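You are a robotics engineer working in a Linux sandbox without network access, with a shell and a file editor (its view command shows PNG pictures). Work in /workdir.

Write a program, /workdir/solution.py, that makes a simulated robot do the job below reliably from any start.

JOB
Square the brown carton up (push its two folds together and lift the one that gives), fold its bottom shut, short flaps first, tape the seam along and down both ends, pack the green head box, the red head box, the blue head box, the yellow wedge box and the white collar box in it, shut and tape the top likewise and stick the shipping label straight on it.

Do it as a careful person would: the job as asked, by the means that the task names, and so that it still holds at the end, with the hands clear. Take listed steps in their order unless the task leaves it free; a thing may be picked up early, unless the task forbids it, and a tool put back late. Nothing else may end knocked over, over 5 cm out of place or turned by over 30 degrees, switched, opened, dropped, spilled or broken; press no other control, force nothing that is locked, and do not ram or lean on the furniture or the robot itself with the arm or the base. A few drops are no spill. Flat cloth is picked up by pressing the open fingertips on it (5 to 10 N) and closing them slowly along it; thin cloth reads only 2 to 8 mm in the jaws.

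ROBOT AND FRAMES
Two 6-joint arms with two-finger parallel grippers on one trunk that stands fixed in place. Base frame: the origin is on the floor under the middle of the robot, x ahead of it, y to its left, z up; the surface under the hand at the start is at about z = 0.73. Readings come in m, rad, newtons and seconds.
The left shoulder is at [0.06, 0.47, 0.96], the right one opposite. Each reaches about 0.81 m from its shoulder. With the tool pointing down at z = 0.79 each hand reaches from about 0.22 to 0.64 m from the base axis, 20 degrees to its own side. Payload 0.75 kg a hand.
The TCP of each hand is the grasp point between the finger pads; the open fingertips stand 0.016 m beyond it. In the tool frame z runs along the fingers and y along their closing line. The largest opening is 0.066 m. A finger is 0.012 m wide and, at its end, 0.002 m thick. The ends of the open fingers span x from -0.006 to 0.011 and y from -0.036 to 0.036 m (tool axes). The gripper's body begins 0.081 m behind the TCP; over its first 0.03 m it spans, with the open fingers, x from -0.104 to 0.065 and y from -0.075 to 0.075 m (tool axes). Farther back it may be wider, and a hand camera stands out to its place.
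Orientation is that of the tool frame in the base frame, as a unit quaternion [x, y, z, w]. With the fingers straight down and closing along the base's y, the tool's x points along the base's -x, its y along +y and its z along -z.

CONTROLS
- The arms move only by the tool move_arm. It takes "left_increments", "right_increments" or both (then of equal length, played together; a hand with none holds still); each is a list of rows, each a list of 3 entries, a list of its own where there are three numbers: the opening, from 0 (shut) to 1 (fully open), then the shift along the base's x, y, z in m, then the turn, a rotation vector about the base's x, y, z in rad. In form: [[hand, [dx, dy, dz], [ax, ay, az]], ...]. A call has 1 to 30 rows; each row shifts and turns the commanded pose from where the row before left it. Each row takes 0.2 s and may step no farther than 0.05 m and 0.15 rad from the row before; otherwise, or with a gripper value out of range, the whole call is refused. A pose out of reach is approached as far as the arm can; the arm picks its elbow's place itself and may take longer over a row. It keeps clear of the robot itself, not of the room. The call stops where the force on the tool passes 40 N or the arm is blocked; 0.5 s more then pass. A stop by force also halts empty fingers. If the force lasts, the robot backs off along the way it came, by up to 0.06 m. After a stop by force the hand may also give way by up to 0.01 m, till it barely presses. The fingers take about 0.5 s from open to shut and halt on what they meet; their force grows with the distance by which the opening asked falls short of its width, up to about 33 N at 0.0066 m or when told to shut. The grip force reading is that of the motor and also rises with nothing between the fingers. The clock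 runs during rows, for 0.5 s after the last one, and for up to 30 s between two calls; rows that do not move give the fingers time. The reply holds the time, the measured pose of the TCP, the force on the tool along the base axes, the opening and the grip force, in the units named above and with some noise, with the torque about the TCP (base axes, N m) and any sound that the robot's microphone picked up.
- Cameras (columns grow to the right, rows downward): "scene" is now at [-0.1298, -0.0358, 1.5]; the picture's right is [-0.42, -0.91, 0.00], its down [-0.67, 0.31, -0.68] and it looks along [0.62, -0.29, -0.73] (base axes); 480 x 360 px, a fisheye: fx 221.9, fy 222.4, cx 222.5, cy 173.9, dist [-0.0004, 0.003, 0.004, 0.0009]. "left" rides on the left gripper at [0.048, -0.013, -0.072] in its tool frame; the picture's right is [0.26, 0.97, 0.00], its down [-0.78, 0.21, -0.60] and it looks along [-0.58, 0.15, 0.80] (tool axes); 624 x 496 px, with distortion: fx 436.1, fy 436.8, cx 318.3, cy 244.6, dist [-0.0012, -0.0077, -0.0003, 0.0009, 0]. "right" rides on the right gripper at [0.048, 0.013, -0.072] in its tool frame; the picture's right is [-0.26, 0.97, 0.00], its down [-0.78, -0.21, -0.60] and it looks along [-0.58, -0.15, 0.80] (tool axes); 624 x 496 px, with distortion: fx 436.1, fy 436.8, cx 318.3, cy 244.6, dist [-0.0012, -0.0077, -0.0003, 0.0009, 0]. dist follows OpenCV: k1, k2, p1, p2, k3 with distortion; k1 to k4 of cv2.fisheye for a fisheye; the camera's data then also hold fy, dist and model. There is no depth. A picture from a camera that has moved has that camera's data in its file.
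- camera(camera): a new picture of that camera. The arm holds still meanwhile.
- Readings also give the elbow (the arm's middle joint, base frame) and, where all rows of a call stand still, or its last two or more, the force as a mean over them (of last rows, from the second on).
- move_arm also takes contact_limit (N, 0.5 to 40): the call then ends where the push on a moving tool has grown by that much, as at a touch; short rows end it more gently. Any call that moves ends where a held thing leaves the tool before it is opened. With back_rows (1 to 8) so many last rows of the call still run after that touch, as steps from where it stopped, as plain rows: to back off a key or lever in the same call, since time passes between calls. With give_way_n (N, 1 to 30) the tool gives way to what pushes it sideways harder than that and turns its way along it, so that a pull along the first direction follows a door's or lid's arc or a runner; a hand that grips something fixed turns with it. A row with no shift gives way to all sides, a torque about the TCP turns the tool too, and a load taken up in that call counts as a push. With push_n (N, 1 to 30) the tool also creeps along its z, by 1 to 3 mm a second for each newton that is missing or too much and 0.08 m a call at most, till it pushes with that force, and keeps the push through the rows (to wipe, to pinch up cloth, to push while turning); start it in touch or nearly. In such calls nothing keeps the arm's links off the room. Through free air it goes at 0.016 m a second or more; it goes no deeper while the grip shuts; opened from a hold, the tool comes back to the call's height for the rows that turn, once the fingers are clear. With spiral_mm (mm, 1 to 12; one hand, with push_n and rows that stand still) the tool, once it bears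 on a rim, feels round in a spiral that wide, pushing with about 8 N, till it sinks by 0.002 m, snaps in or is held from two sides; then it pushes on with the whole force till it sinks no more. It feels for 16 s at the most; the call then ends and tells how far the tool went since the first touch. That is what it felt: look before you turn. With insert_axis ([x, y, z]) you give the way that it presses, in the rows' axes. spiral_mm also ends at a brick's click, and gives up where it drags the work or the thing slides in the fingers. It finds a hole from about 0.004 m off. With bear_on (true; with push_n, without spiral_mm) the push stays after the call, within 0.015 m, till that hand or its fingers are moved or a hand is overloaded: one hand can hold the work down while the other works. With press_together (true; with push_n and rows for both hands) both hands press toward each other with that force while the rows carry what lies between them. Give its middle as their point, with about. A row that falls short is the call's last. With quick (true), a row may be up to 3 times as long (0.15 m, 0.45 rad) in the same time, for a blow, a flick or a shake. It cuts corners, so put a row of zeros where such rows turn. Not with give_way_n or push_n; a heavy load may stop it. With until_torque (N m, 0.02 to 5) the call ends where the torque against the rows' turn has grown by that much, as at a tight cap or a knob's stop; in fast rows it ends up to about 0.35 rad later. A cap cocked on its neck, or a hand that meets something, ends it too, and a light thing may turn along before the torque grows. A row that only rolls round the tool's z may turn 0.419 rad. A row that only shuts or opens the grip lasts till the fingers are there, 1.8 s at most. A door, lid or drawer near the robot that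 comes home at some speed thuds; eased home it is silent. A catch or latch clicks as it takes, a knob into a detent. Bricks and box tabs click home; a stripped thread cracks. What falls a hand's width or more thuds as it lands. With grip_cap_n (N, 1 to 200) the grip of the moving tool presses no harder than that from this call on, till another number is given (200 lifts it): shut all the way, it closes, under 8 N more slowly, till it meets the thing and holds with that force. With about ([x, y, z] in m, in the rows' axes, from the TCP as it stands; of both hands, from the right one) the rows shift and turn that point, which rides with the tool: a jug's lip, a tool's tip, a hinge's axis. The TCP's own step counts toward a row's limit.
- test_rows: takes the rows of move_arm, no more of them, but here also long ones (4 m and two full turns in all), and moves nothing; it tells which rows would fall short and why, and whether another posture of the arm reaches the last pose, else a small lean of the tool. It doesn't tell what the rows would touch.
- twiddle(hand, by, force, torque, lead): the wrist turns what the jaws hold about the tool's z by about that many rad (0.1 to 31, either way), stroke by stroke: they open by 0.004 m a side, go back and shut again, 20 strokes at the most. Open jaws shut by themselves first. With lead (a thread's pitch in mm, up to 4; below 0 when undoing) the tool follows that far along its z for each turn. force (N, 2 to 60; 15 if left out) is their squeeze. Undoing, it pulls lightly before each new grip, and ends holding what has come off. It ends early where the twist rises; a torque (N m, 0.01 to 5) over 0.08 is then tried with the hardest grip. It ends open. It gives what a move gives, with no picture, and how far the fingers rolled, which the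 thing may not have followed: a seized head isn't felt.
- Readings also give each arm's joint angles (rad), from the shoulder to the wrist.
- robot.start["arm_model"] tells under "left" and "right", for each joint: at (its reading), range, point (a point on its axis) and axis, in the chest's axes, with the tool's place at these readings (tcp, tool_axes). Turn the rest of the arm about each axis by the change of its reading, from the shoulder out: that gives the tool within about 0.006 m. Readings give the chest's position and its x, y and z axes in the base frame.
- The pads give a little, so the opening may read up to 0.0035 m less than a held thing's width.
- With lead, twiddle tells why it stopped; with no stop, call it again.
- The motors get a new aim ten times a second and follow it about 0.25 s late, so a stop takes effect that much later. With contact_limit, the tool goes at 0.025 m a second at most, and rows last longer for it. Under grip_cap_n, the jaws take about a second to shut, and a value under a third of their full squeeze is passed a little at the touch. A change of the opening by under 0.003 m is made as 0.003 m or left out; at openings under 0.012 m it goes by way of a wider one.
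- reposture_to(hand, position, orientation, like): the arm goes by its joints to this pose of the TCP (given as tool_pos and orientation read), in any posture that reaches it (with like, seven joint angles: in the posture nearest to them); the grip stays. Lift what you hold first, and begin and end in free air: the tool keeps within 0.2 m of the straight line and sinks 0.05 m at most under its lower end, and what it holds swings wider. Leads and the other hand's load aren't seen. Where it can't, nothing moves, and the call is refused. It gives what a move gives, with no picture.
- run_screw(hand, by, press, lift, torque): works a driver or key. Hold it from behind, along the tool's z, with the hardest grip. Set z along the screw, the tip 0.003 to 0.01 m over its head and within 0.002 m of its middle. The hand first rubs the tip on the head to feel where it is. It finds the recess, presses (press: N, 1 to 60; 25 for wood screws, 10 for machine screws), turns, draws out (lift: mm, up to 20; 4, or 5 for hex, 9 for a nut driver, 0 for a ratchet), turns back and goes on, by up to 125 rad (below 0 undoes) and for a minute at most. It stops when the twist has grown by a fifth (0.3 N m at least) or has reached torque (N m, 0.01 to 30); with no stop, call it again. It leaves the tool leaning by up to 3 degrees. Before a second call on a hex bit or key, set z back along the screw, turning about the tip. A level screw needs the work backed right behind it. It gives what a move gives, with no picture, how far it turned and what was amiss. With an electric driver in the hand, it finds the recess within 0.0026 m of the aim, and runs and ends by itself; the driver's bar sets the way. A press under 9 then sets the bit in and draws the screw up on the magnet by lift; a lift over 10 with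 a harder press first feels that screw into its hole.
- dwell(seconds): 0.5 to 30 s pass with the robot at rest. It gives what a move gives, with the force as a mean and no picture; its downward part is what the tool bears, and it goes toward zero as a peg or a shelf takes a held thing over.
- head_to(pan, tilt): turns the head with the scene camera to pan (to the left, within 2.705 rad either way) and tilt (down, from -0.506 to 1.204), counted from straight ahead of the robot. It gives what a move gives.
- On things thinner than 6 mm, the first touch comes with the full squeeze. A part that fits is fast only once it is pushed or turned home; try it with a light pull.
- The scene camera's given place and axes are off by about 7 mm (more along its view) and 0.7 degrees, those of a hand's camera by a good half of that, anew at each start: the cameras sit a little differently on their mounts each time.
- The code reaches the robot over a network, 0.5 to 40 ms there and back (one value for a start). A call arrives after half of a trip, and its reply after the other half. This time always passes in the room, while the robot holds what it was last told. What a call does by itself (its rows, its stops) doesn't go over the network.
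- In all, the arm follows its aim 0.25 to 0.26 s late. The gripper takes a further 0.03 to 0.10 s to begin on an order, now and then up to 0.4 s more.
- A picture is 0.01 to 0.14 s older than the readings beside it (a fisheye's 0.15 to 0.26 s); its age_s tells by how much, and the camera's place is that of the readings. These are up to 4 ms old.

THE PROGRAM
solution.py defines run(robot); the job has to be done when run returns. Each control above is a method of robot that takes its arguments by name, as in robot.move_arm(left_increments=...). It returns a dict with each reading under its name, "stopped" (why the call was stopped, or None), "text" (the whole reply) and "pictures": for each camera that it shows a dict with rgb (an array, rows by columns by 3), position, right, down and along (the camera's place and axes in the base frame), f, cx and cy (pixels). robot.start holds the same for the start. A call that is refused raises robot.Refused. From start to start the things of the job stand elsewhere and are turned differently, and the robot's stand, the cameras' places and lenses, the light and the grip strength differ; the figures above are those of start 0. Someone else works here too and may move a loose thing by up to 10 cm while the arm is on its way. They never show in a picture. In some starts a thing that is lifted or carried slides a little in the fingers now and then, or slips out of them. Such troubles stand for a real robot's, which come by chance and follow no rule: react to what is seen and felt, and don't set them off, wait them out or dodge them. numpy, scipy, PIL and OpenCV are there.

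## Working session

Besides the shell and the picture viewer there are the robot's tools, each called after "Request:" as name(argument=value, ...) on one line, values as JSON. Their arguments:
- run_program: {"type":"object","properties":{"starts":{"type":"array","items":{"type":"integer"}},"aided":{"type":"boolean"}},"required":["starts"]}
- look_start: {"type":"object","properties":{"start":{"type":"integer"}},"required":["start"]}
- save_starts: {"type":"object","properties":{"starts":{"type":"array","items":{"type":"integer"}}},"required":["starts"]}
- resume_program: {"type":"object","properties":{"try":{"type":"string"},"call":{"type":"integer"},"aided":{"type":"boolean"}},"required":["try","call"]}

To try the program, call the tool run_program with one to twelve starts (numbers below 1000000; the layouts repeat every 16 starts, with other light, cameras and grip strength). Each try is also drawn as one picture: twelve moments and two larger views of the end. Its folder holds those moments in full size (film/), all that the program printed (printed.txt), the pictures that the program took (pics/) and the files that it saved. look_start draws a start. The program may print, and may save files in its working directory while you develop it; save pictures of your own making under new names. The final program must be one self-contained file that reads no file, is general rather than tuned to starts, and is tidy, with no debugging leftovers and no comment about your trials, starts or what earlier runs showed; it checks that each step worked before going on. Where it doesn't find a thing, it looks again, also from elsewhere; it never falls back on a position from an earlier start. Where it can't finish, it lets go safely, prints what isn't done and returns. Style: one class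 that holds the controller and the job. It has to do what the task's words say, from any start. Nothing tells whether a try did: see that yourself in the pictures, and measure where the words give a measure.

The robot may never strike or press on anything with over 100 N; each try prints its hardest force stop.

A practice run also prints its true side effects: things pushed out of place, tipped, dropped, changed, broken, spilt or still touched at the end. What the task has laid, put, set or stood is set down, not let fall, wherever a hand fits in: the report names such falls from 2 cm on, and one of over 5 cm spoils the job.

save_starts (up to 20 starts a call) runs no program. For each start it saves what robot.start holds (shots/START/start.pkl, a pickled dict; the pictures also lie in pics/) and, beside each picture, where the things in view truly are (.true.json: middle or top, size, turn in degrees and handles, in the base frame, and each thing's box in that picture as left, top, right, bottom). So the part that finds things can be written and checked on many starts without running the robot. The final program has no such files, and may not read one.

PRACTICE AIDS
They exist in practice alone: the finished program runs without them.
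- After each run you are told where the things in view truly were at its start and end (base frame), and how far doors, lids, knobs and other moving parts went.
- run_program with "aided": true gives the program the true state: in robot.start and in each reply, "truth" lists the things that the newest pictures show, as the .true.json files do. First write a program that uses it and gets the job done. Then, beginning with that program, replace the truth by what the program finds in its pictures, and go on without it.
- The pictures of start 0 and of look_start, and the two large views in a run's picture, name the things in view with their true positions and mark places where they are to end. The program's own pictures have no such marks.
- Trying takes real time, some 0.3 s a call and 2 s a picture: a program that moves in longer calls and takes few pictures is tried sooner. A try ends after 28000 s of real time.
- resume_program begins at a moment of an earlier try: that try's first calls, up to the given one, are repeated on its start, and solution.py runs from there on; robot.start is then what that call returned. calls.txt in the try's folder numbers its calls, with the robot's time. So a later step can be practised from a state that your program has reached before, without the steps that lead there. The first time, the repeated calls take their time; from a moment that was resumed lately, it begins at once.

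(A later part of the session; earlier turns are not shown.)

Request:
run_program(starts=[112,113,114,115,116,117,118,121,124,125,126,127])

```text
start 112: the program ran to its end; ended at 860 s after 424 calls; force stops 0; side effects: none; picture: runs/104_start112/film.png
truly, at the start (base frame, m): brown carton middle [0.355, -0.14, 0.732], turned -90.0 degrees; green head box middle [0.464, 0.138, 0.745], turned -101.0 degrees; brown carton inside top [0.313, -0.14, 0.808], turned -90.0 degrees; red head box middle [0.269, 0.167, 0.746], turned -108.0 degrees; blue head box middle [0.437, 0.229, 0.747], turned -171.0 degrees; yellow wedge box middle [0.625, 0.069, 0.745], turned 177.0 degrees; white collar box middle [0.55, 0.196, 0.744], turned 10.0 degrees; shipping label middle [0.585, -0.045, 0.805], turned -90.0 degrees; brown carton left bottom flap middle [0.273, -0.105, 0.738], turned to 0.0 degrees (shut 90.0, open 0.0); brown carton front bottom flap middle [0.269, -0.14, 0.732], turned to 0.0 degrees (shut 90.0, open 0.0); brown carton left wall middle [0.355, -0.105, 0.738], turned to 2.0 degrees (shut 90.0, open 0.0); brown carton left top flap middle [0.437, -0.105, 0.738], turned to 0.0 degrees (shut 90.0, open 0.0); label feeder middle [0.611, -0.045, 0.767], turned -90.0 degrees; brown carton back bottom flap middle [0.269, -0.29, 0.741], turned to 0.0 degrees (shut 90.0, open 0.0); brown carton front top flap middle [0.441, -0.14, 0.732], turned to 0.0 degrees (shut 90.0, open 0.0); brown carton back wall middle [0.355, -0.29, 0.741], turned to 178.0 degrees (shut 90.0, open 0.0)
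truly, at the end (base frame, m): brown carton middle [0.378, -0.073, 0.78], turned -83.0 degrees; brown carton inside top [0.301, -0.082, 0.738], turned -83.0 degrees; red head box middle [0.349, -0.066, 0.754], turned -85.0 degrees; blue head box middle [0.299, -0.066, 0.754], turned 96.0 degrees; yellow wedge box middle [0.688, 0.045, 0.745], turned 179.0 degrees; white collar box middle [0.55, 0.196, 0.744], turned 10.0 degrees; shipping label middle [0.585, -0.045, 0.805], turned -90.0 degrees
truly, parts that move: brown carton left bottom flap turns from 90 (shut) to 0 (open) degrees: 0 at the start, 0 to 158.1 on the way, 89.8 at the end; brown carton front bottom flap turns from 90 (shut) to 0 (open) degrees: 0 at the start, -1.5 to 90.5 on the way, 90.2 at the end; brown carton left wall turns from 90 (shut) to 0 (open) degrees: 2 at the start, 2 to 135 on the way, 87.4 at the end; brown carton left top flap turns from 90 (shut) to 0 (open) degrees: 0 at the start, 0 to 0 on the way, 0 at the end; brown carton back bottom flap turns from 90 (shut) to 0 (open) degrees: 0 at the start, 0 to 90.5 on the way, 90.1 at the end; brown carton front top flap turns from 90 (shut) to 0 (open) degrees: 0 at the start, -57.6 to 4 on the way, -32.5 at the end; brown carton back wall turns from 90 (shut) to 0 (open) degrees: 178 at the start, 45 to 178 on the way, 92.6 at the end; brown carton back top flap turns from 90 (shut) to 0 (open) degrees: 0 at the start, -69.5 to 6.6 on the way, -35.2 at the end
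Trouble with taping the bottom: the right hand was stopped on its way (stopped in row 29 (right hand): the held thing left the tool; the commanded pose is now the measured one)
Trouble with packing the blue box: a move was cut short (stopped in row 3 (left hand): the held thing left the tool; the commanded pose is now the measured one)
Trouble with packing the yellow box: the yellow box cannot be reached
Trouble with packing the yellow box: the yellow box cannot be reached
Trouble with packing the yellow box: the yellow box cannot be reached
Trouble with packing the yellow box: the yellow box cannot be reached
Trouble with packing the yellow box: the yellow box cannot be reached
Not done: packing the yellow box, packing the white box, folding the top shut, taping the top, sticking the label on, putting the tape gun back

start 113: the program ran to its end; ended at 1115 s after 546 calls; force stops 0; side effects: none; picture: runs/104_start113/film.png
truly, at the start (base frame, m): brown carton middle [0.399, -0.112, 0.732], turned -81.0 degrees; green head box middle [0.565, 0.11, 0.745], turned -137.0 degrees; brown carton inside top [0.357, -0.118, 0.808], turned -81.0 degrees; red head box middle [0.257, 0.096, 0.746], turned 177.0 degrees; blue head box middle [0.283, 0.256, 0.747], turned -116.0 degrees; yellow wedge box middle [0.432, 0.091, 0.745], turned -81.0 degrees; white collar box middle [0.49, 0.265, 0.744], turned -105.0 degrees; shipping label middle [0.575, -0.041, 0.805], turned -110.0 degrees; brown carton left bottom flap middle [0.312, -0.09, 0.738], turned to 0.0 degrees (shut 90.0, open 0.0); brown carton front bottom flap middle [0.314, -0.125, 0.732], turned to 0.0 degrees (shut 90.0, open 0.0); brown carton left wall middle [0.393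, -0.077, 0.738], turned to 2.0 degrees (shut 90.0, open 0.0); brown carton back bottom flap middle [0.338, -0.273, 0.741], turned to 0.0 degrees (shut 90.0, open 0.0); brown carton back wall middle [0.423, -0.26, 0.741], turned to 178.0 degrees (shut 90.0, open 0.0); brown carton left top flap middle [0.475, -0.064, 0.738], turned to 0.0 degrees (shut 90.0, open 0.0); brown carton front top flap middle [0.484, -0.098, 0.732], turned to 0.0 degrees (shut 90.0, open 0.0); brown carton back top flap middle [0.508, -0.246, 0.741], turned to 0.0 degrees (shut 90.0, open 0.0)
truly, at the end (base frame, m): shipping label middle [0.326, -0.232, 0.83], turned -168.0 degrees; red tape gun middle [0.4, -0.503, 0.759], turned 13.0 degrees
truly, parts that move: brown carton left bottom flap turns from 90 (shut) to 0 (open) degrees: 0 at the start, 0 to 158.4 on the way, 89.7 at the end; brown carton front bottom flap turns from 90 (shut) to 0 (open) degrees: 0 at the start, -1.4 to 90.5 on the way, 90 at the end; brown carton left wall turns from 90 (shut) to 0 (open) degrees: 2 at the start, 2 to 135.1 on the way, 88 at the end; brown carton back bottom flap turns from 90 (shut) to 0 (open) degrees: 0 at the start, 0 to 90.7 on the way, 90 at the end; brown carton back wall turns from 90 (shut) to 0 (open) degrees: 178 at the start, 45 to 178 on the way, 92 at the end; brown carton left top flap turns from 90 (shut) to 0 (open) degrees: 0 at the start, 0 to 102.9 on the way, 90 at the end; brown carton front top flap turns from 90 (shut) to 0 (open) degrees: 0 at the start, -56.6 to 90.7 on the way, 90.3 at the end; brown carton back top flap turns from 90 (shut) to 0 (open) degrees: 0 at the start, -64 to 90.4 on the way, 90 at the end
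The carton is packed, taped and labelled.

start 114: the program did not end by itself; ended at 72 s after 29 calls; force stops 0; side effects: none; picture: runs/104_start114/film.png
truly, at the start (base frame, m): brown carton middle [0.359, -0.201, 0.732], turned -106.0 degrees; green head box middle [0.277, -0.02, 0.745], turned -10.0 degrees; brown carton inside top [0.318, -0.19, 0.808], turned -106.0 degrees; red head box middle [0.249, 0.096, 0.746], turned 74.0 degrees; blue head box middle [0.425, 0.232, 0.747], turned 42.0 degrees; yellow wedge box middle [0.349, 0.128, 0.745], turned 24.0 degrees; white collar box middle [0.393, 0.036, 0.744], turned -47.0 degrees; shipping label middle [0.579, -0.057, 0.805], turned -120.0 degrees; brown carton left wall middle [0.368, -0.167, 0.738], turned to 2.0 degrees (shut 90.0, open 0.0); brown carton left bottom flap middle [0.289, -0.145, 0.738], turned to 0.0 degrees (shut 90.0, open 0.0); brown carton left top flap middle [0.448, -0.19, 0.738], turned to 0.0 degrees (shut 90.0, open 0.0); brown carton front bottom flap middle [0.276, -0.178, 0.732], turned to 0.0 degrees (shut 90.0, open 0.0); brown carton front top flap middle [0.442, -0.224, 0.732], turned to 0.0 degrees (shut 90.0, open 0.0); brown carton back wall middle [0.318, -0.345, 0.741], turned to 178.0 degrees (shut 90.0, open 0.0); brown carton back bottom flap middle [0.235, -0.322, 0.741], turned to 0.0 degrees (shut 90.0, open 0.0); brown carton back top flap middle [0.401, -0.369, 0.741], turned to 0.0 degrees (shut 90.0, open 0.0)
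truly, at the end (base frame, m): brown carton middle [0.359, -0.201, 0.732], turned -106.0 degrees; green head box middle [0.277, -0.02, 0.745], turned -10.0 degrees; brown carton inside top [0.318, -0.19, 0.808], turned -106.0 degrees; red head box middle [0.249, 0.096, 0.746], turned 74.0 degrees; blue head box middle [0.425, 0.232, 0.747], turned 42.0 degrees; yellow wedge box middle [0.349, 0.128, 0.745], turned 24.0 degrees; white collar box middle [0.393, 0.036, 0.744], turned -47.0 degrees; shipping label middle [0.579, -0.057, 0.805], turned -120.0 degrees; red tape gun middle [0.42, -0.61, 0.759], turned 22.0 degrees
truly, parts that move: brown carton left wall turns from 90 (shut) to 0 (open) degrees: 2 at the start, 2 to 2 on the way, 2 at the end; brown carton left bottom flap turns from 90 (shut) to 0 (open) degrees: 0 at the start, 0 to 0 on the way, 0 at the end; brown carton left top flap turns from 90 (shut) to 0 (open) degrees: 0 at the start, 0 to 0 on the way, 0 at the end; brown carton front bottom flap turns from 90 (shut) to 0 (open) degrees: 0 at the start, 0 to 0 on the way, 0 at the end; brown carton front top flap turns from 90 (shut) to 0 (open) degrees: 0 at the start, 0 to 0 on the way, 0 at the end; brown carton back wall turns from 90 (shut) to 0 (open) degrees: 178 at the start, 178 to 178 on the way, 178 at the end; brown carton back bottom flap turns from 90 (shut) to 0 (open) degrees: 0 at the start, 0 to 0 on the way, 0 at the end; brown carton back top flap turns from 90 (shut) to 0 (open) degrees: 0 at the start, 0 to 0 on the way, 0 at the end

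start 115: the program ran to its end; ended at 1020 s after 572 calls; force stops 0; side effects: none; picture: runs/104_start115/film.png
truly, at the start (base frame, m): brown carton middle [0.301, -0.178, 0.732], turned -97.0 degrees; green head box middle [0.254, 0.004, 0.745], turned 74.0 degrees; brown carton inside top [0.259, -0.173, 0.808], turned -97.0 degrees; red head box middle [0.273, 0.137, 0.746], turned 47.0 degrees; blue head box middle [0.414, 0.128, 0.747], turned 111.0 degrees; yellow wedge box middle [0.505, 0.055, 0.745], turned 75.0 degrees; white collar box middle [0.543, 0.177, 0.744], turned -119.0 degrees; shipping label middle [0.575, -0.07, 0.805], turned -121.0 degrees; brown carton front top flap middle [0.387, -0.188, 0.732], turned to 0.0 degrees (shut 90.0, open 0.0); brown carton left top flap middle [0.387, -0.153, 0.738], turned to 0.0 degrees (shut 90.0, open 0.0); brown carton back top flap middle [0.369, -0.337, 0.741], turned to 0.0 degrees (shut 90.0, open 0.0); brown carton left wall middle [0.305, -0.143, 0.738], turned to 2.0 degrees (shut 90.0, open 0.0); brown carton back wall middle [0.283, -0.327, 0.741], turned to 178.0 degrees (shut 90.0, open 0.0); brown carton left bottom flap middle [0.223, -0.133, 0.738], turned to 0.0 degrees (shut 90.0, open 0.0); brown carton back bottom flap middle [0.197, -0.317, 0.741], turned to 0.0 degrees (shut 90.0, open 0.0); label feeder middle [0.597, -0.084, 0.767], turned -121.0 degrees
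truly, at the end (base frame, m): shipping label middle [0.335, -0.217, 0.83], turned -166.0 degrees; red tape gun middle [0.454, -0.626, 0.759], turned -9.0 degrees
truly, parts that move: brown carton front top flap turns from 90 (shut) to 0 (open) degrees: 0 at the start, -64.5 to 90.8 on the way, 90.3 at the end; brown carton left top flap turns from 90 (shut) to 0 (open) degrees: 0 at the start, 0 to 107.5 on the way, 90 at the end; brown carton back top flap turns from 90 (shut) to 0 (open) degrees: 0 at the start, -64.3 to 90.5 on the way, 90 at the end; brown carton left wall turns from 90 (shut) to 0 (open) degrees: 2 at the start, 2 to 135.1 on the way, 87.6 at the end; brown carton back wall turns from 90 (shut) to 0 (open) degrees: 178 at the start, 45 to 178 on the way, 92.4 at the end; brown carton left bottom flap turns from 90 (shut) to 0 (open) degrees: 0 at the start, 0 to 158.4 on the way, 89.7 at the end; brown carton back bottom flap turns from 90 (shut) to 0 (open) degrees: 0 at the start, 0 to 90.5 on the way, 90 at the end; brown carton front bottom flap turns from 90 (shut) to 0 (open) degrees: 0 at the start, -1.5 to 90.5 on the way, 90.1 at the end
The carton is packed, taped and labelled.

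start 116: the program ran to its end; ended at 1446 s after 816 calls; force stops 0; side effects: none; picture: runs/104_start116/film.png
truly, at the start (base frame, m): brown carton middle [0.398, -0.289, 0.732], turned -117.0 degrees; green head box middle [0.53, 0.081, 0.745], turned -59.0 degrees; brown carton inside top [0.361, -0.27, 0.808], turned -117.0 degrees; red head box middle [0.414, 0.121, 0.746], turned -84.0 degrees; blue head box middle [0.274, -0.026, 0.747], turned 46.0 degrees; yellow wedge box middle [0.453, -0.068, 0.745], turned 75.0 degrees; white collar box middle [0.43, 0.236, 0.744], turned 114.0 degrees; shipping label middle [0.58, -0.177, 0.805], turned -99.0 degrees; brown carton back bottom flap middle [0.253, -0.383, 0.741], turned to 0.0 degrees (shut 90.0, open 0.0); brown carton back wall middle [0.33, -0.422, 0.741], turned to 178.0 degrees (shut 90.0, open 0.0); brown carton front bottom flap middle [0.321, -0.25, 0.732], turned to 0.0 degrees (shut 90.0, open 0.0); brown carton left bottom flap middle [0.341, -0.22, 0.738], turned to 0.0 degrees (shut 90.0, open 0.0); brown carton left wall middle [0.414, -0.258, 0.738], turned to 2.0 degrees (shut 90.0, open 0.0); brown carton back top flap middle [0.407, -0.462, 0.741], turned to 0.0 degrees (shut 90.0, open 0.0); brown carton front top flap middle [0.475, -0.328, 0.732], turned to 0.0 degrees (shut 90.0, open 0.0); brown carton left top flap middle [0.487, -0.295, 0.738], turned to 0.0 degrees (shut 90.0, open 0.0)
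truly, at the end (base frame, m): brown carton middle [0.36, -0.12, 0.78], turned -84.0 degrees; shipping label middle [0.58, -0.177, 0.805], turned -99.0 degrees; red tape gun middle [0.463, -0.65, 0.759], turned 23.0 degrees
truly, parts that move: brown carton back bottom flap turns from 90 (shut) to 0 (open) degrees: 0 at the start, 0 to 90.6 on the way, 90 at the end; brown carton back wall turns from 90 (shut) to 0 (open) degrees: 178 at the start, 45 to 178 on the way, 91.6 at the end; brown carton front bottom flap turns from 90 (shut) to 0 (open) degrees: 0 at the start, -2.6 to 90.6 on the way, 90 at the end; brown carton left bottom flap turns from 90 (shut) to 0 (open) degrees: 0 at the start, 0 to 157.8 on the way, 89.7 at the end; brown carton left wall turns from 90 (shut) to 0 (open) degrees: 2 at the start, 2 to 135 on the way, 88.4 at the end; brown carton back top flap turns from 90 (shut) to 0 (open) degrees: 0 at the start, -61.3 to 90.3 on the way, 89.9 at the end; brown carton front top flap turns from 90 (shut) to 0 (open) degrees: 0 at the start, -58.5 to 90.6 on the way, 90.3 at the end; brown carton left top flap turns from 90 (shut) to 0 (open) degrees: 0 at the start, 0 to 97.2 on the way, 90 at the end
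Trouble with laying the things out: a move was cut short (stopped in row 3 (left hand): the held thing left the tool; the commanded pose is now the measured one)
Trouble with taping the bottom: the tape did not take
Trouble with sticking the label on: the label cannot be reached
Trouble with sticking the label on: the label cannot be reached
Trouble with sticking the label on: the label cannot be reached
Trouble with sticking the label on: the label cannot be reached
Trouble with sticking the label on: the label cannot be reached
Not done: sticking the label on, putting the tape gun back

start 117: the program ran to its end; ended at 1154 s after 576 calls; force stops 0; side effects: none; picture: runs/104_start117/film.png
truly, at the start (base frame, m): green head box middle [0.533, 0.155, 0.745], turned -99.0 degrees; brown carton inside top [0.286, -0.221, 0.808], turned -66.0 degrees; red head box middle [0.471, 0.058, 0.746], turned -1.0 degrees; blue head box middle [0.446, 0.26, 0.747], turned -57.0 degrees; yellow wedge box middle [0.342, 0.164, 0.745], turned 123.0 degrees; white collar box middle [0.334, 0.063, 0.744], turned 112.0 degrees; shipping label middle [0.587, -0.112, 0.805], turned -70.0 degrees; brown carton back wall middle [0.386, -0.34, 0.741], turned to 178.0 degrees (shut 90.0, open 0.0); brown carton back top flap middle [0.465, -0.305, 0.741], turned to 0.0 degrees (shut 90.0, open 0.0); brown carton back bottom flap middle [0.307, -0.376, 0.741], turned to 0.0 degrees (shut 90.0, open 0.0); brown carton front top flap middle [0.404, -0.168, 0.732], turned to 0.0 degrees (shut 90.0, open 0.0); brown carton left wall middle [0.31, -0.171, 0.738], turned to 2.0 degrees (shut 90.0, open 0.0); brown carton left top flap middle [0.386,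 -0.138, 0.738], turned to 0.0 degrees (shut 90.0, open 0.0); brown carton left bottom flap middle [0.235, -0.205, 0.738], turned to 0.0 degrees (shut 90.0, open 0.0); label feeder middle [0.612, -0.103, 0.767], turned -70.0 degrees; red tape gun middle [0.485, -0.607, 0.759], turned 17.0 degrees
truly, at the end (base frame, m): brown carton middle [0.4, -0.337, 0.78], turned -81.0 degrees; brown carton inside top [0.324, -0.35, 0.738], turned -81.0 degrees; shipping label middle [0.355, -0.349, 0.83], turned 7.0 degrees; brown carton right top flap middle [0.335, -0.426, 0.821], turned to 94.3 degrees (shut 90.0, open 0.0); brown carton right wall middle [0.343, -0.463, 0.78], turned to 87.7 degrees (shut 90.0, open 0.0); brown carton back top flap middle [0.287, -0.362, 0.828], turned to 90.0 degrees (shut 90.0, open 0.0); red tape gun middle [0.493, -0.606, 0.759], turned 16.0 degrees; brown carton back wall middle [0.249, -0.368, 0.78], turned to 92.3 degrees (shut 90.0, open 0.0); brown carton right bottom flap middle [0.335, -0.426, 0.735], turned to 89.7 degrees (shut 90.0, open 0.0); brown carton front top flap middle [0.362, -0.344, 0.828], turned to 90.3 degrees (shut 90.0, open 0.0)
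truly, parts that move: brown carton back wall turns from 90 (shut) to 0 (open) degrees: 178 at the start, 45 to 178 on the way, 92.3 at the end; brown carton back top flap turns from 90 (shut) to 0 (open) degrees: 0 at the start, -66.2 to 90.4 on the way, 90 at the end; brown carton back bottom flap turns from 90 (shut) to 0 (open) degrees: 0 at the start, 0 to 90.5 on the way, 90 at the end; brown carton front top flap turns from 90 (shut) to 0 (open) degrees: 0 at the start, -60.5 to 90.6 on the way, 90.3 at the end; brown carton left wall turns from 90 (shut) to 0 (open) degrees: 2 at the start, 2 to 135.1 on the way, 87.7 at the end; brown carton left top flap turns from 90 (shut) to 0 (open) degrees: 0 at the start, 0 to 100.8 on the way, 90 at the end; brown carton left bottom flap turns from 90 (shut) to 0 (open) degrees: 0 at the start, 0 to 159.2 on the way, 89.7 at the end; brown carton front bottom flap turns from 90 (shut) to 0 (open) degrees: 0 at the start, -1.5 to 90.5 on the way, 90.1 at the end
The carton is packed, taped and labelled.

start 118: the program ran to its end; ended at 512 s after 314 calls; force stops 1, the hardest at 40 N; side effects: none; picture: runs/104_start118/film.png
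truly, at the start (base frame, m): brown carton middle [0.41, -0.281, 0.732], turned -117.0 degrees; green head box middle [0.397, -0.031, 0.745], turned 93.0 degrees; brown carton inside top [0.373, -0.262, 0.808], turned -117.0 degrees; red head box middle [0.267, -0.078, 0.746], turned 22.0 degrees; blue head box middle [0.327, 0.14, 0.747], turned -103.0 degrees; yellow wedge box middle [0.44, 0.062, 0.745], turned 8.0 degrees; white collar box middle [0.475, 0.172, 0.744], turned -130.0 degrees; shipping label middle [0.619, -0.128, 0.805], turned -129.0 degrees; brown carton back top flap middle [0.42, -0.454, 0.741], turned to 0.0 degrees (shut 90.0, open 0.0); brown carton back wall middle [0.343, -0.415, 0.741], turned to 178.0 degrees (shut 90.0, open 0.0); brown carton front top flap middle [0.487, -0.32, 0.732], turned to 0.0 degrees (shut 90.0, open 0.0); brown carton left top flap middle [0.5, -0.286, 0.738], turned to 0.0 degrees (shut 90.0, open 0.0); brown carton left wall middle [0.426, -0.25, 0.738], turned to 2.0 degrees (shut 90.0, open 0.0); brown carton back bottom flap middle [0.266, -0.376, 0.741], turned to 0.0 degrees (shut 90.0, open 0.0); brown carton front bottom flap middle [0.333, -0.242, 0.732], turned to 0.0 degrees (shut 90.0, open 0.0); brown carton left bottom flap middle [0.352, -0.213, 0.738], turned to 0.0 degrees (shut 90.0, open 0.0)
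truly, at the end (base frame, m): brown carton middle [0.41, -0.281, 0.732], turned -117.0 degrees; green head box middle [0.561, -0.384, 0.745], turned 60.0 degrees; brown carton inside top [0.373, -0.262, 0.808], turned -117.0 degrees; red head box middle [0.267, -0.078, 0.746], turned 22.0 degrees; blue head box middle [0.378, 0.242, 0.747], turned -89.0 degrees; yellow wedge box middle [0.579, 0.239, 0.745], turned -29.0 degrees; white collar box middle [0.508, 0.109, 0.744], turned -122.0 degrees; shipping label middle [0.619, -0.128, 0.805], turned -129.0 degrees; red tape gun middle [0.432, -0.661, 0.759], turned 5.0 degrees; brown carton back wall middle [0.343, -0.415, 0.741], turned to 178.0 degrees (shut 90.0, open 0.0); brown carton back top flap middle [0.42, -0.454, 0.741], turned to 0.0 degrees (shut 90.0, open 0.0); brown carton back bottom flap middle [0.266, -0.376, 0.741], turned to 0.0 degrees (shut 90.0, open 0.0)
truly, parts that move: brown carton back top flap turns from 90 (shut) to 0 (open) degrees: 0 at the start, 0 to 0 on the way, 0 at the end; brown carton back wall turns from 90 (shut) to 0 (open) degrees: 178 at the start, 178 to 178 on the way, 178 at the end; brown carton front top flap turns from 90 (shut) to 0 (open) degrees: 0 at the start, 0 to 0 on the way, 0 at the end; brown carton left top flap turns from 90 (shut) to 0 (open) degrees: 0 at the start, 0 to 0 on the way, 0 at the end; brown carton left wall turns from 90 (shut) to 0 (open) degrees: 2 at the start, 2 to 2 on the way, 2 at the end; brown carton back bottom flap turns from 90 (shut) to 0 (open) degrees: 0 at the start, 0 to 0 on the way, 0 at the end; brown carton front bottom flap turns from 90 (shut) to 0 (open) degrees: 0 at the start, 0 to 0 on the way, 0 at the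 end; brown carton left bottom flap turns from 90 (shut) to 0 (open) degrees: 0 at the start, 0 to 0 on the way, 0 at the end
Trouble with laying the things out: the work area could not be cleared
Trouble with laying the things out: the work area could not be cleared
Trouble with laying the things out: the work area could not be cleared
Trouble with laying the things out: a move was cut short (stopped in row 1 (left hand): the force on the tool passed its limit at 40 N (the readings are from after the stop); the commanded pose is now the measured one)
Trouble with laying the things out: a move was cut short (stopped in row 3 (left hand): the held thing left the tool; the commanded pose is now the measured one)
Not done: laying the things out, squaring the carton, standing it on its top, folding the bottom shut, taping the bottom, standing the carton upright, packing the green box, packing the red box, packing the blue box, packing the yellow box, packing the white box, folding the top shut, taping the top, sticking the label on, putting the tape gun back

start 121: the program ran to its end; ended at 982 s after 530 calls; force stops 0; side effects: none; picture: runs/104_start121/film.png
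truly, at the start (base frame, m): green head box middle [0.407, 0.183, 0.745], turned -96.0 degrees; brown carton inside top [0.263, -0.14, 0.808], turned -90.0 degrees; red head box middle [0.252, 0.174, 0.746], turned -108.0 degrees; blue head box middle [0.4, 0.28, 0.747], turned 20.0 degrees; yellow wedge box middle [0.289, 0.032, 0.745], turned -157.0 degrees; white collar box middle [0.554, 0.098, 0.744], turned -82.0 degrees; shipping label middle [0.535, -0.045, 0.805], turned -90.0 degrees; brown carton front top flap middle [0.391, -0.14, 0.732], turned to 0.0 degrees (shut 90.0, open 0.0); brown carton left top flap middle [0.387, -0.105, 0.738], turned to 0.0 degrees (shut 90.0, open 0.0); brown carton back top flap middle [0.391, -0.29, 0.741], turned to 0.0 degrees (shut 90.0, open 0.0); brown carton left wall middle [0.305, -0.105, 0.738], turned to 2.0 degrees (shut 90.0, open 0.0); brown carton back wall middle [0.305, -0.29, 0.741], turned to 178.0 degrees (shut 90.0, open 0.0); brown carton left bottom flap middle [0.223, -0.105, 0.738], turned to 0.0 degrees (shut 90.0, open 0.0); brown carton back bottom flap middle [0.219, -0.29, 0.741], turned to 0.0 degrees (shut 90.0, open 0.0); label feeder middle [0.561, -0.045, 0.767], turned -90.0 degrees; carton leaflet middle [0.714, -0.385, 0.863], turned -90.0 degrees
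truly, at the end (base frame, m): brown carton middle [0.378, -0.216, 0.78], turned -79.0 degrees; white collar box middle [0.342, -0.207, 0.783], turned -77.0 degrees; shipping label middle [0.336, -0.224, 0.83], turned 12.0 degrees; red tape gun middle [0.361, -0.545, 0.759], turned 21.0 degrees
truly, parts that move: brown carton front top flap turns from 90 (shut) to 0 (open) degrees: 0 at the start, -58.4 to 90.5 on the way, 90.3 at the end; brown carton left top flap turns from 90 (shut) to 0 (open) degrees: 0 at the start, 0 to 101.5 on the way, 90 at the end; brown carton back top flap turns from 90 (shut) to 0 (open) degrees: 0 at the start, -66.7 to 90.4 on the way, 90 at the end; brown carton left wall turns from 90 (shut) to 0 (open) degrees: 2 at the start, 2 to 135.1 on the way, 87.6 at the end; brown carton back wall turns from 90 (shut) to 0 (open) degrees: 178 at the start, 45 to 178 on the way, 92.4 at the end; brown carton left bottom flap turns from 90 (shut) to 0 (open) degrees: 0 at the start, 0 to 158.8 on the way, 89.7 at the end; brown carton back bottom flap turns from 90 (shut) to 0 (open) degrees: 0 at the start, -0.5 to 90.5 on the way, 90 at the end; brown carton front bottom flap turns from 90 (shut) to 0 (open) degrees: 0 at the start, -1.4 to 90.5 on the way, 90 at the end
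The carton is packed, taped and labelled.

start 124: the program ran to its end; ended at 1454 s after 727 calls; force stops 0; side effects: none; picture: runs/104_start124/film.png
truly, at the start (base frame, m): brown carton middle [0.355, -0.14, 0.732], turned -90.0 degrees; green head box middle [0.278, 0.0, 0.745], turned -12.0 degrees; brown carton inside top [0.313, -0.14, 0.808], turned -90.0 degrees; red head box middle [0.368, 0.174, 0.746], turned 99.0 degrees; blue head box middle [0.568, 0.139, 0.747], turned 100.0 degrees; yellow wedge box middle [0.274, 0.204, 0.745], turned 20.0 degrees; white collar box middle [0.412, 0.286, 0.744], turned 45.0 degrees; shipping label middle [0.585, -0.045, 0.805], turned -90.0 degrees; brown carton left wall middle [0.355, -0.105, 0.738], turned to 2.0 degrees (shut 90.0, open 0.0); brown carton left top flap middle [0.437, -0.105, 0.738], turned to 0.0 degrees (shut 90.0, open 0.0); brown carton front top flap middle [0.441, -0.14, 0.732], turned to 0.0 degrees (shut 90.0, open 0.0); brown carton left bottom flap middle [0.273, -0.105, 0.738], turned to 0.0 degrees (shut 90.0, open 0.0); brown carton front bottom flap middle [0.269, -0.14, 0.732], turned to 0.0 degrees (shut 90.0, open 0.0); brown carton back wall middle [0.355, -0.29, 0.741], turned to 178.0 degrees (shut 90.0, open 0.0); brown carton back top flap middle [0.441, -0.29, 0.741], turned to 0.0 degrees (shut 90.0, open 0.0); brown carton back bottom flap middle [0.269, -0.29, 0.741], turned to 0.0 degrees (shut 90.0, open 0.0)
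truly, at the end (base frame, m): brown carton middle [0.379, -0.216, 0.78], turned -80.0 degrees; shipping label middle [0.335, -0.224, 0.83], turned 12.0 degrees; red tape gun middle [0.42, -0.552, 0.759], turned 10.0 degrees
truly, parts that move: brown carton left wall turns from 90 (shut) to 0 (open) degrees: 2 at the start, 2 to 135.1 on the way, 87.5 at the end; brown carton left top flap turns from 90 (shut) to 0 (open) degrees: 0 at the start, 0 to 98.7 on the way, 90 at the end; brown carton front top flap turns from 90 (shut) to 0 (open) degrees: 0 at the start, -60.2 to 90.5 on the way, 90.3 at the end; brown carton left bottom flap turns from 90 (shut) to 0 (open) degrees: 0 at the start, 0 to 156.7 on the way, 89.7 at the end; brown carton front bottom flap turns from 90 (shut) to 0 (open) degrees: 0 at the start, -7.8 to 90.4 on the way, 90 at the end; brown carton back wall turns from 90 (shut) to 0 (open) degrees: 178 at the start, 45 to 178 on the way, 92.5 at the end; brown carton back top flap turns from 90 (shut) to 0 (open) degrees: 0 at the start, -64 to 90.3 on the way, 89.9 at the end; brown carton back bottom flap turns from 90 (shut) to 0 (open) degrees: 0 at the start, 0 to 90.6 on the way, 90 at the end
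Trouble with taping the bottom: the tape did not take
The carton is packed, taped and labelled.

start 125: the program ran to its end; ended at 1290 s after 670 calls; force stops 0; side effects: none; picture: runs/104_start125/film.png
truly, at the start (base frame, m): brown carton middle [0.355, -0.09, 0.732], turned -90.0 degrees; green head box middle [0.298, 0.166, 0.745], turned -179.0 degrees; brown carton inside top [0.313, -0.09, 0.808], turned -90.0 degrees; red head box middle [0.464, 0.11, 0.746], turned -108.0 degrees; blue head box middle [0.433, 0.22, 0.747], turned -165.0 degrees; yellow wedge box middle [0.577, 0.127, 0.745], turned 81.0 degrees; white collar box middle [0.541, 0.269, 0.744], turned 59.0 degrees; shipping label middle [0.585, 0.005, 0.805], turned -90.0 degrees; brown carton left bottom flap middle [0.273, -0.055, 0.738], turned to 0.0 degrees (shut 90.0, open 0.0); brown carton front bottom flap middle [0.269, -0.09, 0.732], turned to 0.0 degrees (shut 90.0, open 0.0); brown carton left wall middle [0.355, -0.055, 0.738], turned to 2.0 degrees (shut 90.0, open 0.0); brown carton left top flap middle [0.437, -0.055, 0.738], turned to 0.0 degrees (shut 90.0, open 0.0); brown carton back bottom flap middle [0.269, -0.24, 0.741], turned to 0.0 degrees (shut 90.0, open 0.0); brown carton front top flap middle [0.441, -0.09, 0.732], turned to 0.0 degrees (shut 90.0, open 0.0); label feeder middle [0.611, 0.005, 0.767], turned -90.0 degrees; brown carton back wall middle [0.355, -0.24, 0.741], turned to 178.0 degrees (shut 90.0, open 0.0)
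truly, at the end (base frame, m): brown carton middle [0.367, -0.22, 0.78], turned -79.0 degrees; white collar box middle [0.331, -0.211, 0.784], turned -78.0 degrees; shipping label middle [0.325, -0.227, 0.83], turned 12.0 degrees; red tape gun middle [0.417, -0.504, 0.759], turned 9.0 degrees
truly, parts that move: brown carton left bottom flap turns from 90 (shut) to 0 (open) degrees: 0 at the start, -7.9 to 158.7 on the way, 89.7 at the end; brown carton front bottom flap turns from 90 (shut) to 0 (open) degrees: 0 at the start, -1.6 to 90.5 on the way, 90.1 at the end; brown carton left wall turns from 90 (shut) to 0 (open) degrees: 2 at the start, 2 to 135.1 on the way, 87.5 at the end; brown carton left top flap turns from 90 (shut) to 0 (open) degrees: 0 at the start, -7.1 to 95.6 on the way, 90 at the end; brown carton back bottom flap turns from 90 (shut) to 0 (open) degrees: 0 at the start, -4.4 to 90.6 on the way, 90.1 at the end; brown carton front top flap turns from 90 (shut) to 0 (open) degrees: 0 at the start, -61.4 to 90.5 on the way, 90.3 at the end; brown carton back wall turns from 90 (shut) to 0 (open) degrees: 178 at the start, 45 to 178 on the way, 92.5 at the end; brown carton back top flap turns from 90 (shut) to 0 (open) degrees: 0 at the start, -71.5 to 90.4 on the way, 90 at the end
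Trouble with squaring the carton: the flat carton could not be laid out
The carton is packed, taped and labelled.

start 126: the program ran to its end; ended at 1253 s after 629 calls; force stops 0; side effects: none; picture: runs/104_start126/film.png
truly, at the start (base frame, m): brown carton middle [0.38, -0.224, 0.732], turned -92.0 degrees; green head box middle [0.263, -0.078, 0.745], turned -140.0 degrees; brown carton inside top [0.338, -0.223, 0.808], turned -92.0 degrees; red head box middle [0.374, 0.037, 0.746], turned -33.0 degrees; blue head box middle [0.284, 0.162, 0.747], turned -77.0 degrees; yellow wedge box middle [0.55, -0.235, 0.745], turned 149.0 degrees; white collar box middle [0.525, -0.018, 0.744], turned -154.0 degrees; shipping label middle [0.624, -0.118, 0.805], turned -89.0 degrees; brown carton back top flap middle [0.462, -0.376, 0.741], turned to 0.0 degrees (shut 90.0, open 0.0); brown carton back wall middle [0.376, -0.374, 0.741], turned to 178.0 degrees (shut 90.0, open 0.0); brown carton front top flap middle [0.467, -0.226, 0.732], turned to 0.0 degrees (shut 90.0, open 0.0); brown carton left top flap middle [0.464, -0.191, 0.738], turned to 0.0 degrees (shut 90.0, open 0.0); brown carton back bottom flap middle [0.29, -0.371, 0.741], turned to 0.0 degrees (shut 90.0, open 0.0); brown carton left wall middle [0.381, -0.189, 0.738], turned to 2.0 degrees (shut 90.0, open 0.0); brown carton front bottom flap middle [0.294, -0.222, 0.732], turned to 0.0 degrees (shut 90.0, open 0.0); brown carton left bottom flap middle [0.299, -0.187, 0.738], turned to 0.0 degrees (shut 90.0, open 0.0)
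truly, at the end (base frame, m): brown carton middle [0.367, -0.22, 0.78], turned -76.0 degrees; shipping label middle [0.322, -0.232, 0.83], turned 10.0 degrees; red tape gun middle [0.442, -0.662, 0.759], turned 29.0 degrees
truly, parts that move: brown carton back top flap turns from 90 (shut) to 0 (open) degrees: 0 at the start, -67.7 to 90.4 on the way, 90 at the end; brown carton back wall turns from 90 (shut) to 0 (open) degrees: 178 at the start, 45 to 178 on the way, 88.9 at the end; brown carton front top flap turns from 90 (shut) to 0 (open) degrees: 0 at the start, -60.5 to 90.6 on the way, 90.3 at the end; brown carton left top flap turns from 90 (shut) to 0 (open) degrees: 0 at the start, 0 to 105.7 on the way, 90 at the end; brown carton back bottom flap turns from 90 (shut) to 0 (open) degrees: 0 at the start, 0 to 90.8 on the way, 90 at the end; brown carton left wall turns from 90 (shut) to 0 (open) degrees: 2 at the start, 2 to 135.1 on the way, 91.1 at the end; brown carton front bottom flap turns from 90 (shut) to 0 (open) degrees: 0 at the start, -1.5 to 90.6 on the way, 90 at the end; brown carton left bottom flap turns from 90 (shut) to 0 (open) degrees: 0 at the start, 0 to 158.1 on the way, 89.7 at the end
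The carton is packed, taped and labelled.

start 127: the program ran to its end; ended at 1117 s after 611 calls; force stops 0; side effects: none; picture: runs/104_start127/film.png
truly, at the start (base frame, m): brown carton middle [0.336, -0.105, 0.732], turned -92.0 degrees; green head box middle [0.388, 0.061, 0.745], turned -172.0 degrees; brown carton inside top [0.294, -0.103, 0.808], turned -92.0 degrees; red head box middle [0.276, 0.172, 0.746], turned 170.0 degrees; blue head box middle [0.382, 0.269, 0.747], turned -6.0 degrees; yellow wedge box middle [0.412, 0.146, 0.745], turned 132.0 degrees; white collar box middle [0.524, -0.172, 0.744], turned 42.0 degrees; shipping label middle [0.618, 0.073, 0.805], turned -64.0 degrees; brown carton left wall middle [0.337, -0.069, 0.738], turned to 2.0 degrees (shut 90.0, open 0.0); brown carton left bottom flap middle [0.255, -0.066, 0.738], turned to 0.0 degrees (shut 90.0, open 0.0); brown carton left top flap middle [0.42, -0.072, 0.738], turned to 0.0 degrees (shut 90.0, open 0.0); brown carton back wall middle [0.33, -0.254, 0.741], turned to 178.0 degrees (shut 90.0, open 0.0); brown carton front top flap middle [0.422, -0.108, 0.732], turned to 0.0 degrees (shut 90.0, open 0.0); brown carton back bottom flap middle [0.244, -0.251, 0.741], turned to 0.0 degrees (shut 90.0, open 0.0); brown carton back top flap middle [0.417, -0.257, 0.741], turned to 0.0 degrees (shut 90.0, open 0.0); label feeder middle [0.641, 0.085, 0.767], turned -64.0 degrees
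truly, at the end (base frame, m): brown carton middle [0.374, -0.21, 0.78], turned -79.0 degrees; white collar box middle [0.334, -0.194, 0.784], turned 100.0 degrees; shipping label middle [0.326, -0.221, 0.83], turned 7.0 degrees; red tape gun middle [0.413, -0.499, 0.759], turned 21.0 degrees
truly, parts that move: brown carton left wall turns from 90 (shut) to 0 (open) degrees: 2 at the start, 2 to 135.1 on the way, 87.4 at the end; brown carton left bottom flap turns from 90 (shut) to 0 (open) degrees: 0 at the start, 0 to 158.9 on the way, 89.7 at the end; brown carton left top flap turns from 90 (shut) to 0 (open) degrees: 0 at the start, 0 to 96.6 on the way, 90 at the end; brown carton back wall turns from 90 (shut) to 0 (open) degrees: 178 at the start, 45 to 178 on the way, 92.6 at the end; brown carton front top flap turns from 90 (shut) to 0 (open) degrees: 0 at the start, -57.5 to 90.5 on the way, 90.3 at the end; brown carton back bottom flap turns from 90 (shut) to 0 (open) degrees: 0 at the start, 0 to 90.5 on the way, 90 at the end; brown carton back top flap turns from 90 (shut) to 0 (open) degrees: 0 at the start, -59.6 to 90.4 on the way, 90 at the end; brown carton front bottom flap turns from 90 (shut) to 0 (open) degrees: 0 at the start, -1.8 to 90.7 on the way, 90 at the end
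The carton is packed, taped and labelled.
```

```bash
cd /workdir; ls runs/104_start114/ runs/104_start114/pics; cat runs/104_start114/printed.txt | tail -20; cut -c1-200 runs/104_start114/calls.txt | tail -8
```

```text
runs/104_start114/:
calls.txt
film
film.png
pics
printed.txt
solution.py

runs/104_start114/pics:
000_left.json
000_left.png
000_right.json
000_right.png
000_scene.json
000_scene.png
008_scene.json
008_scene.png
011_right.json
011_right.png
013_right.json
013_right.png
016_right.json
016_right.png
019_right.json
019_right.png
021_right.json
021_right.png
025_left.json
025_left.png
028_left.json
028_left.png
031_left.json
031_left.png
034_left.json
034_left.png
036_left.json
036_left.png
039_scene.json
039_scene.png
22 51.2 s move_arm
23 51.2 s camera
24 57.5 s move_arm
25 57.5 s camera
26 60.8 s move_arm
27 60.8 s camera
28 65.8 s move_arm
29 72.3 s camera
```

View /workdir/runs/104_start114/film.png

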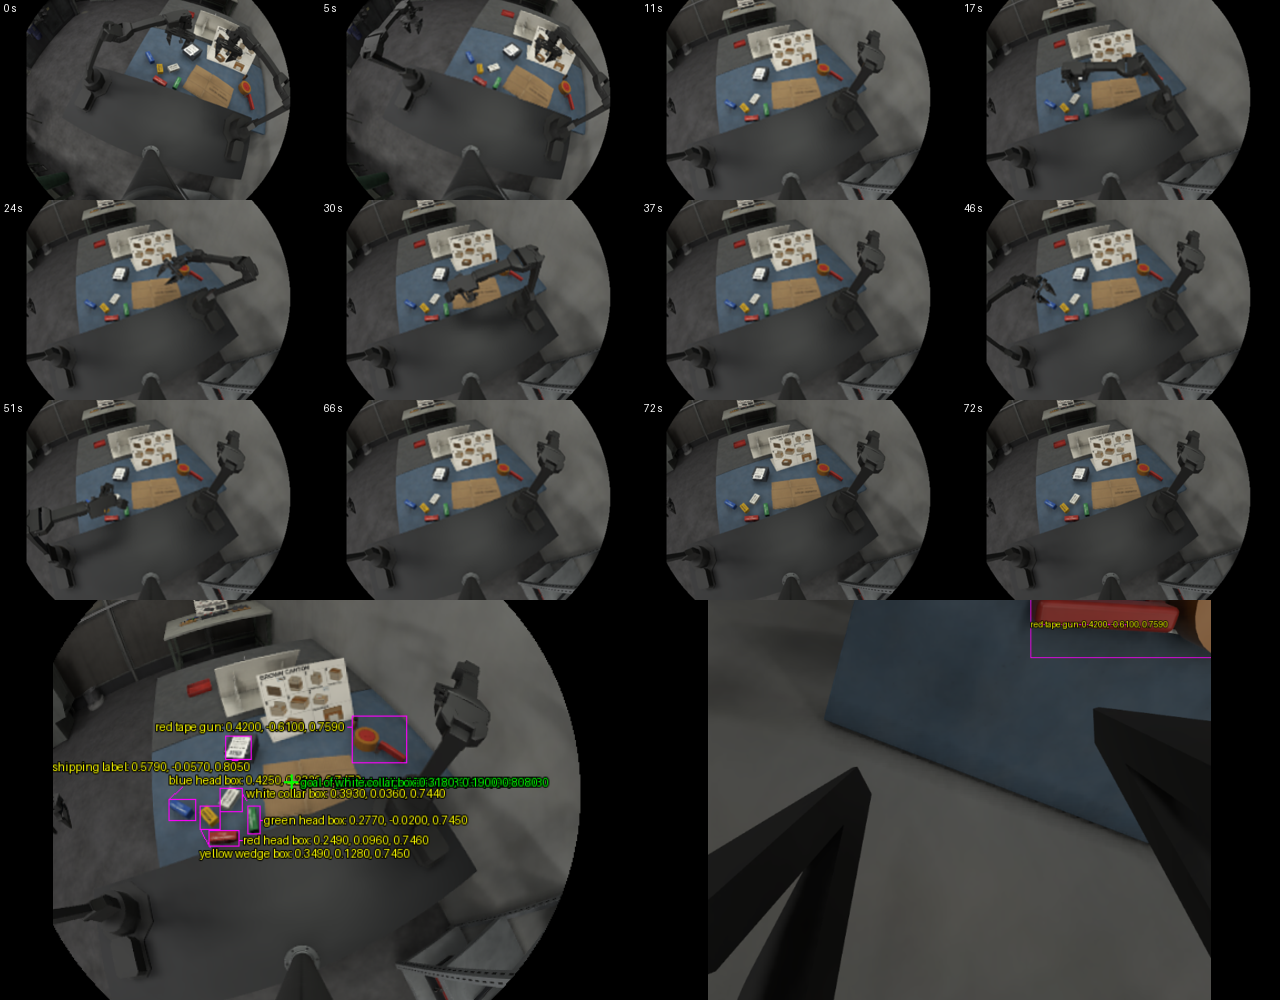

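```bash
cd /workdir && cat dev/stub.py; echo ------; cat dev/x_whole.py; echo -----; cat dev/dr.py; echo ----; cat tmp/di.py
```

```text
import sys; sys.dont_write_bytecode=True; sys.path.insert(0,'/workdir/dev')
def run(robot):
    import shutil,traceback; shutil.copy('/workdir/dev/x.py','x.py')
    import x
    try: x.run(robot)
    except BaseException as e: print('FAILED',repr(e)[:300],[f'{f.name}:{f.lineno}' for f in traceback.extract_tb(e.__traceback__)][1:])
    finally: print(' '*2600+'.')
------
from h import *
import h
def run(robot):
    if 'Dry' in str(robot):
        R,J,mark,rep=begin(robot,'090_start0',53); J.see_packed=lambda *a:True; J.see_label=lambda s:(1,np.zeros(3)); real.match=lambda *a:0
        J.table_edge=.41; J.places['carton']=SQUARING.copy(); J.push_folds(); J.overbend(); J.corner=90; J.work(3); return
    h.STOP=99
    R,J,mark,rep=auto(robot)
    try: J.work(3 if R.n else 0)
    except Enough: pass
    ends(J); J.park(); R.head_to(pan=2.5,tilt=-.4)
-----
"""ideal-kinematics stand-in: python3 dev/dr.py [v]"""
import sys,re,os,io,contextlib; sys.dont_write_bytecode=True; sys.path.insert(0,'/workdir/dev')
import h; from h import *
class Dry:
    class Refused(Exception): pass
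    def __init__(s): s.start=s.state=pickle.load(open('/workdir/shots/0/start.pkl','rb')); s.worst={}; s.t=0; s.last=.022
    def bind(s,J): s.J=J; s.state=dict(J.reply,heard='rip'); s.cmd=dict(J.sent); s.state.pop('truth',None)
    def q(s,h): return np.delete(np.array(s.state[h+'_joint angles']),2)
    def put(s,h,T,q):
        J=s.J; s.state=dict(s.state); s.cmd[h]=T
        q2=q-(J.order(h,q,J.push[h])-q+J.error(h,q)); T=forward(h,q2)@inverse(forward(h,q))@T
        s.state[h+'_tool_pos']=T[:3,3]; s.state[h+'_orientation']=Rotation.from_matrix(T[:3,:3]).as_quat(); s.state[h+'_joint angles']=np.insert(q2,2,0); s.state[h+'_wrist_force']=-J.push[h]; s.state['stopped']=None; s.state['text']=''; s.state['time_s']=round(s.t)
    def move_arm(s,**kw):
        s.t+=.5+.2*max(len(kw.get(h+'_increments',[])) for h in HANDS)
        where='/'.join(f'{f.name}:{f.lineno}' for f in traceback.extract_stack() if 'real' in f.filename and f.name not in('play','move','glide','send'))
        for h in HANDS:
            for i,(g,d,a) in enumerate(kw.get(h+'_increments',[])):
                assert np.linalg.norm(d)<=.05 and np.linalg.norm(a)<=.15 and 0<=g<=1,(g,d,a)
                T=moved(s.cmd[h],np.r_[d,a]); q0=s.q(h); q=solve(h,T,q0)
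                assert q is not None and margin(q)>-.05,('DRY out of reach',where,h,i,T[:3,3],None if q is None else np.degrees(q).round())
                m=min(margin(q),abs(q[4])-.1)
                if m<.1 and m<s.worst.get((where,h),(9,))[0]: s.worst[where,h]=(round(m,2),np.degrees(q).round())
                if np.abs(q-q0).max()>.6: print('DRY jump',where,h,np.degrees(q0).round(),np.degrees(q).round())
                s.put(h,T,q); s.state[h+'_width']=max(g*.066,s.between(h) if g==0 else 0)
        return s.state
    def between(s,h):
        J=s.J; p=s.cmd[h][:3,3]
        if len(J.load[h]): return s.last
        for k,q in J.places.items():
            if k in BOXES and np.linalg.norm(p-np.r_[q[:2],.75])<.035: s.last=J.sizes[k][1]; return s.last
            if k=='gun' and np.linalg.norm(p-np.r_[q[:2],.755])<.07: s.last=.022; return .022
        return 0
    def reposture_to(s,hand,position,orientation,like):
        T=pose(position,Rotation.from_quat(orientation).as_matrix()); s.put(hand,T,solve(hand,T,np.delete(like,2))); return s.state
    def dwell(s,**kw): s.t+=kw['seconds']; return s.state
    def head_to(s,**kw): return s.state
if __name__=='__main__':
    os.makedirs('/tmp/dry',exist_ok=True); os.chdir('/tmp/dry'); h.DRY=True; import x
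    D=Dry(); b=io.StringIO()
    try:
        with contextlib.redirect_stdout(b): x.run(D)
        print('dry ok',D.t)
    finally:
        print('\n'.join(l for l in b.getvalue().split('\n') if 'DRY' in l or l.startswith('#') or len(sys.argv)>1))
        for k,v in D.worst.items(): print('tight',*k,*v)
----
import sys; sys.dont_write_bytecode=True; sys.path.insert(0,'/workdir/dev')
import h; from h import *
import dr
os.makedirs('/tmp/dry',exist_ok=True); os.chdir('/tmp/dry'); h.DRY=True
for p in [(.669,.065,-1),(.675,.074,60),(.675,.074,120),(.69,.15,90),(.205,.2,90),(.2,.25,80)]:
    D=dr.Dry(); R,J,mark,rep=begin(D,'102_start0',37); J.places['yellow']=np.array(p); D.state['heard']='';  real.REP=lambda t:0; J.seek=lambda n:0
    for k in 'red','green','blue': del J.places[k]
    t0=time.time(); print(p,len(J.packing_grips('yellow',J.places['yellow'])),next(J.ways_aside('yellow',J.places['yellow']),None) is not None,J.draw_in('yellow'),J.places['yellow'],round(time.time()-t0,1),next(J.ways_aside('yellow',J.places['yellow']),None) is not None,D.worst)
```

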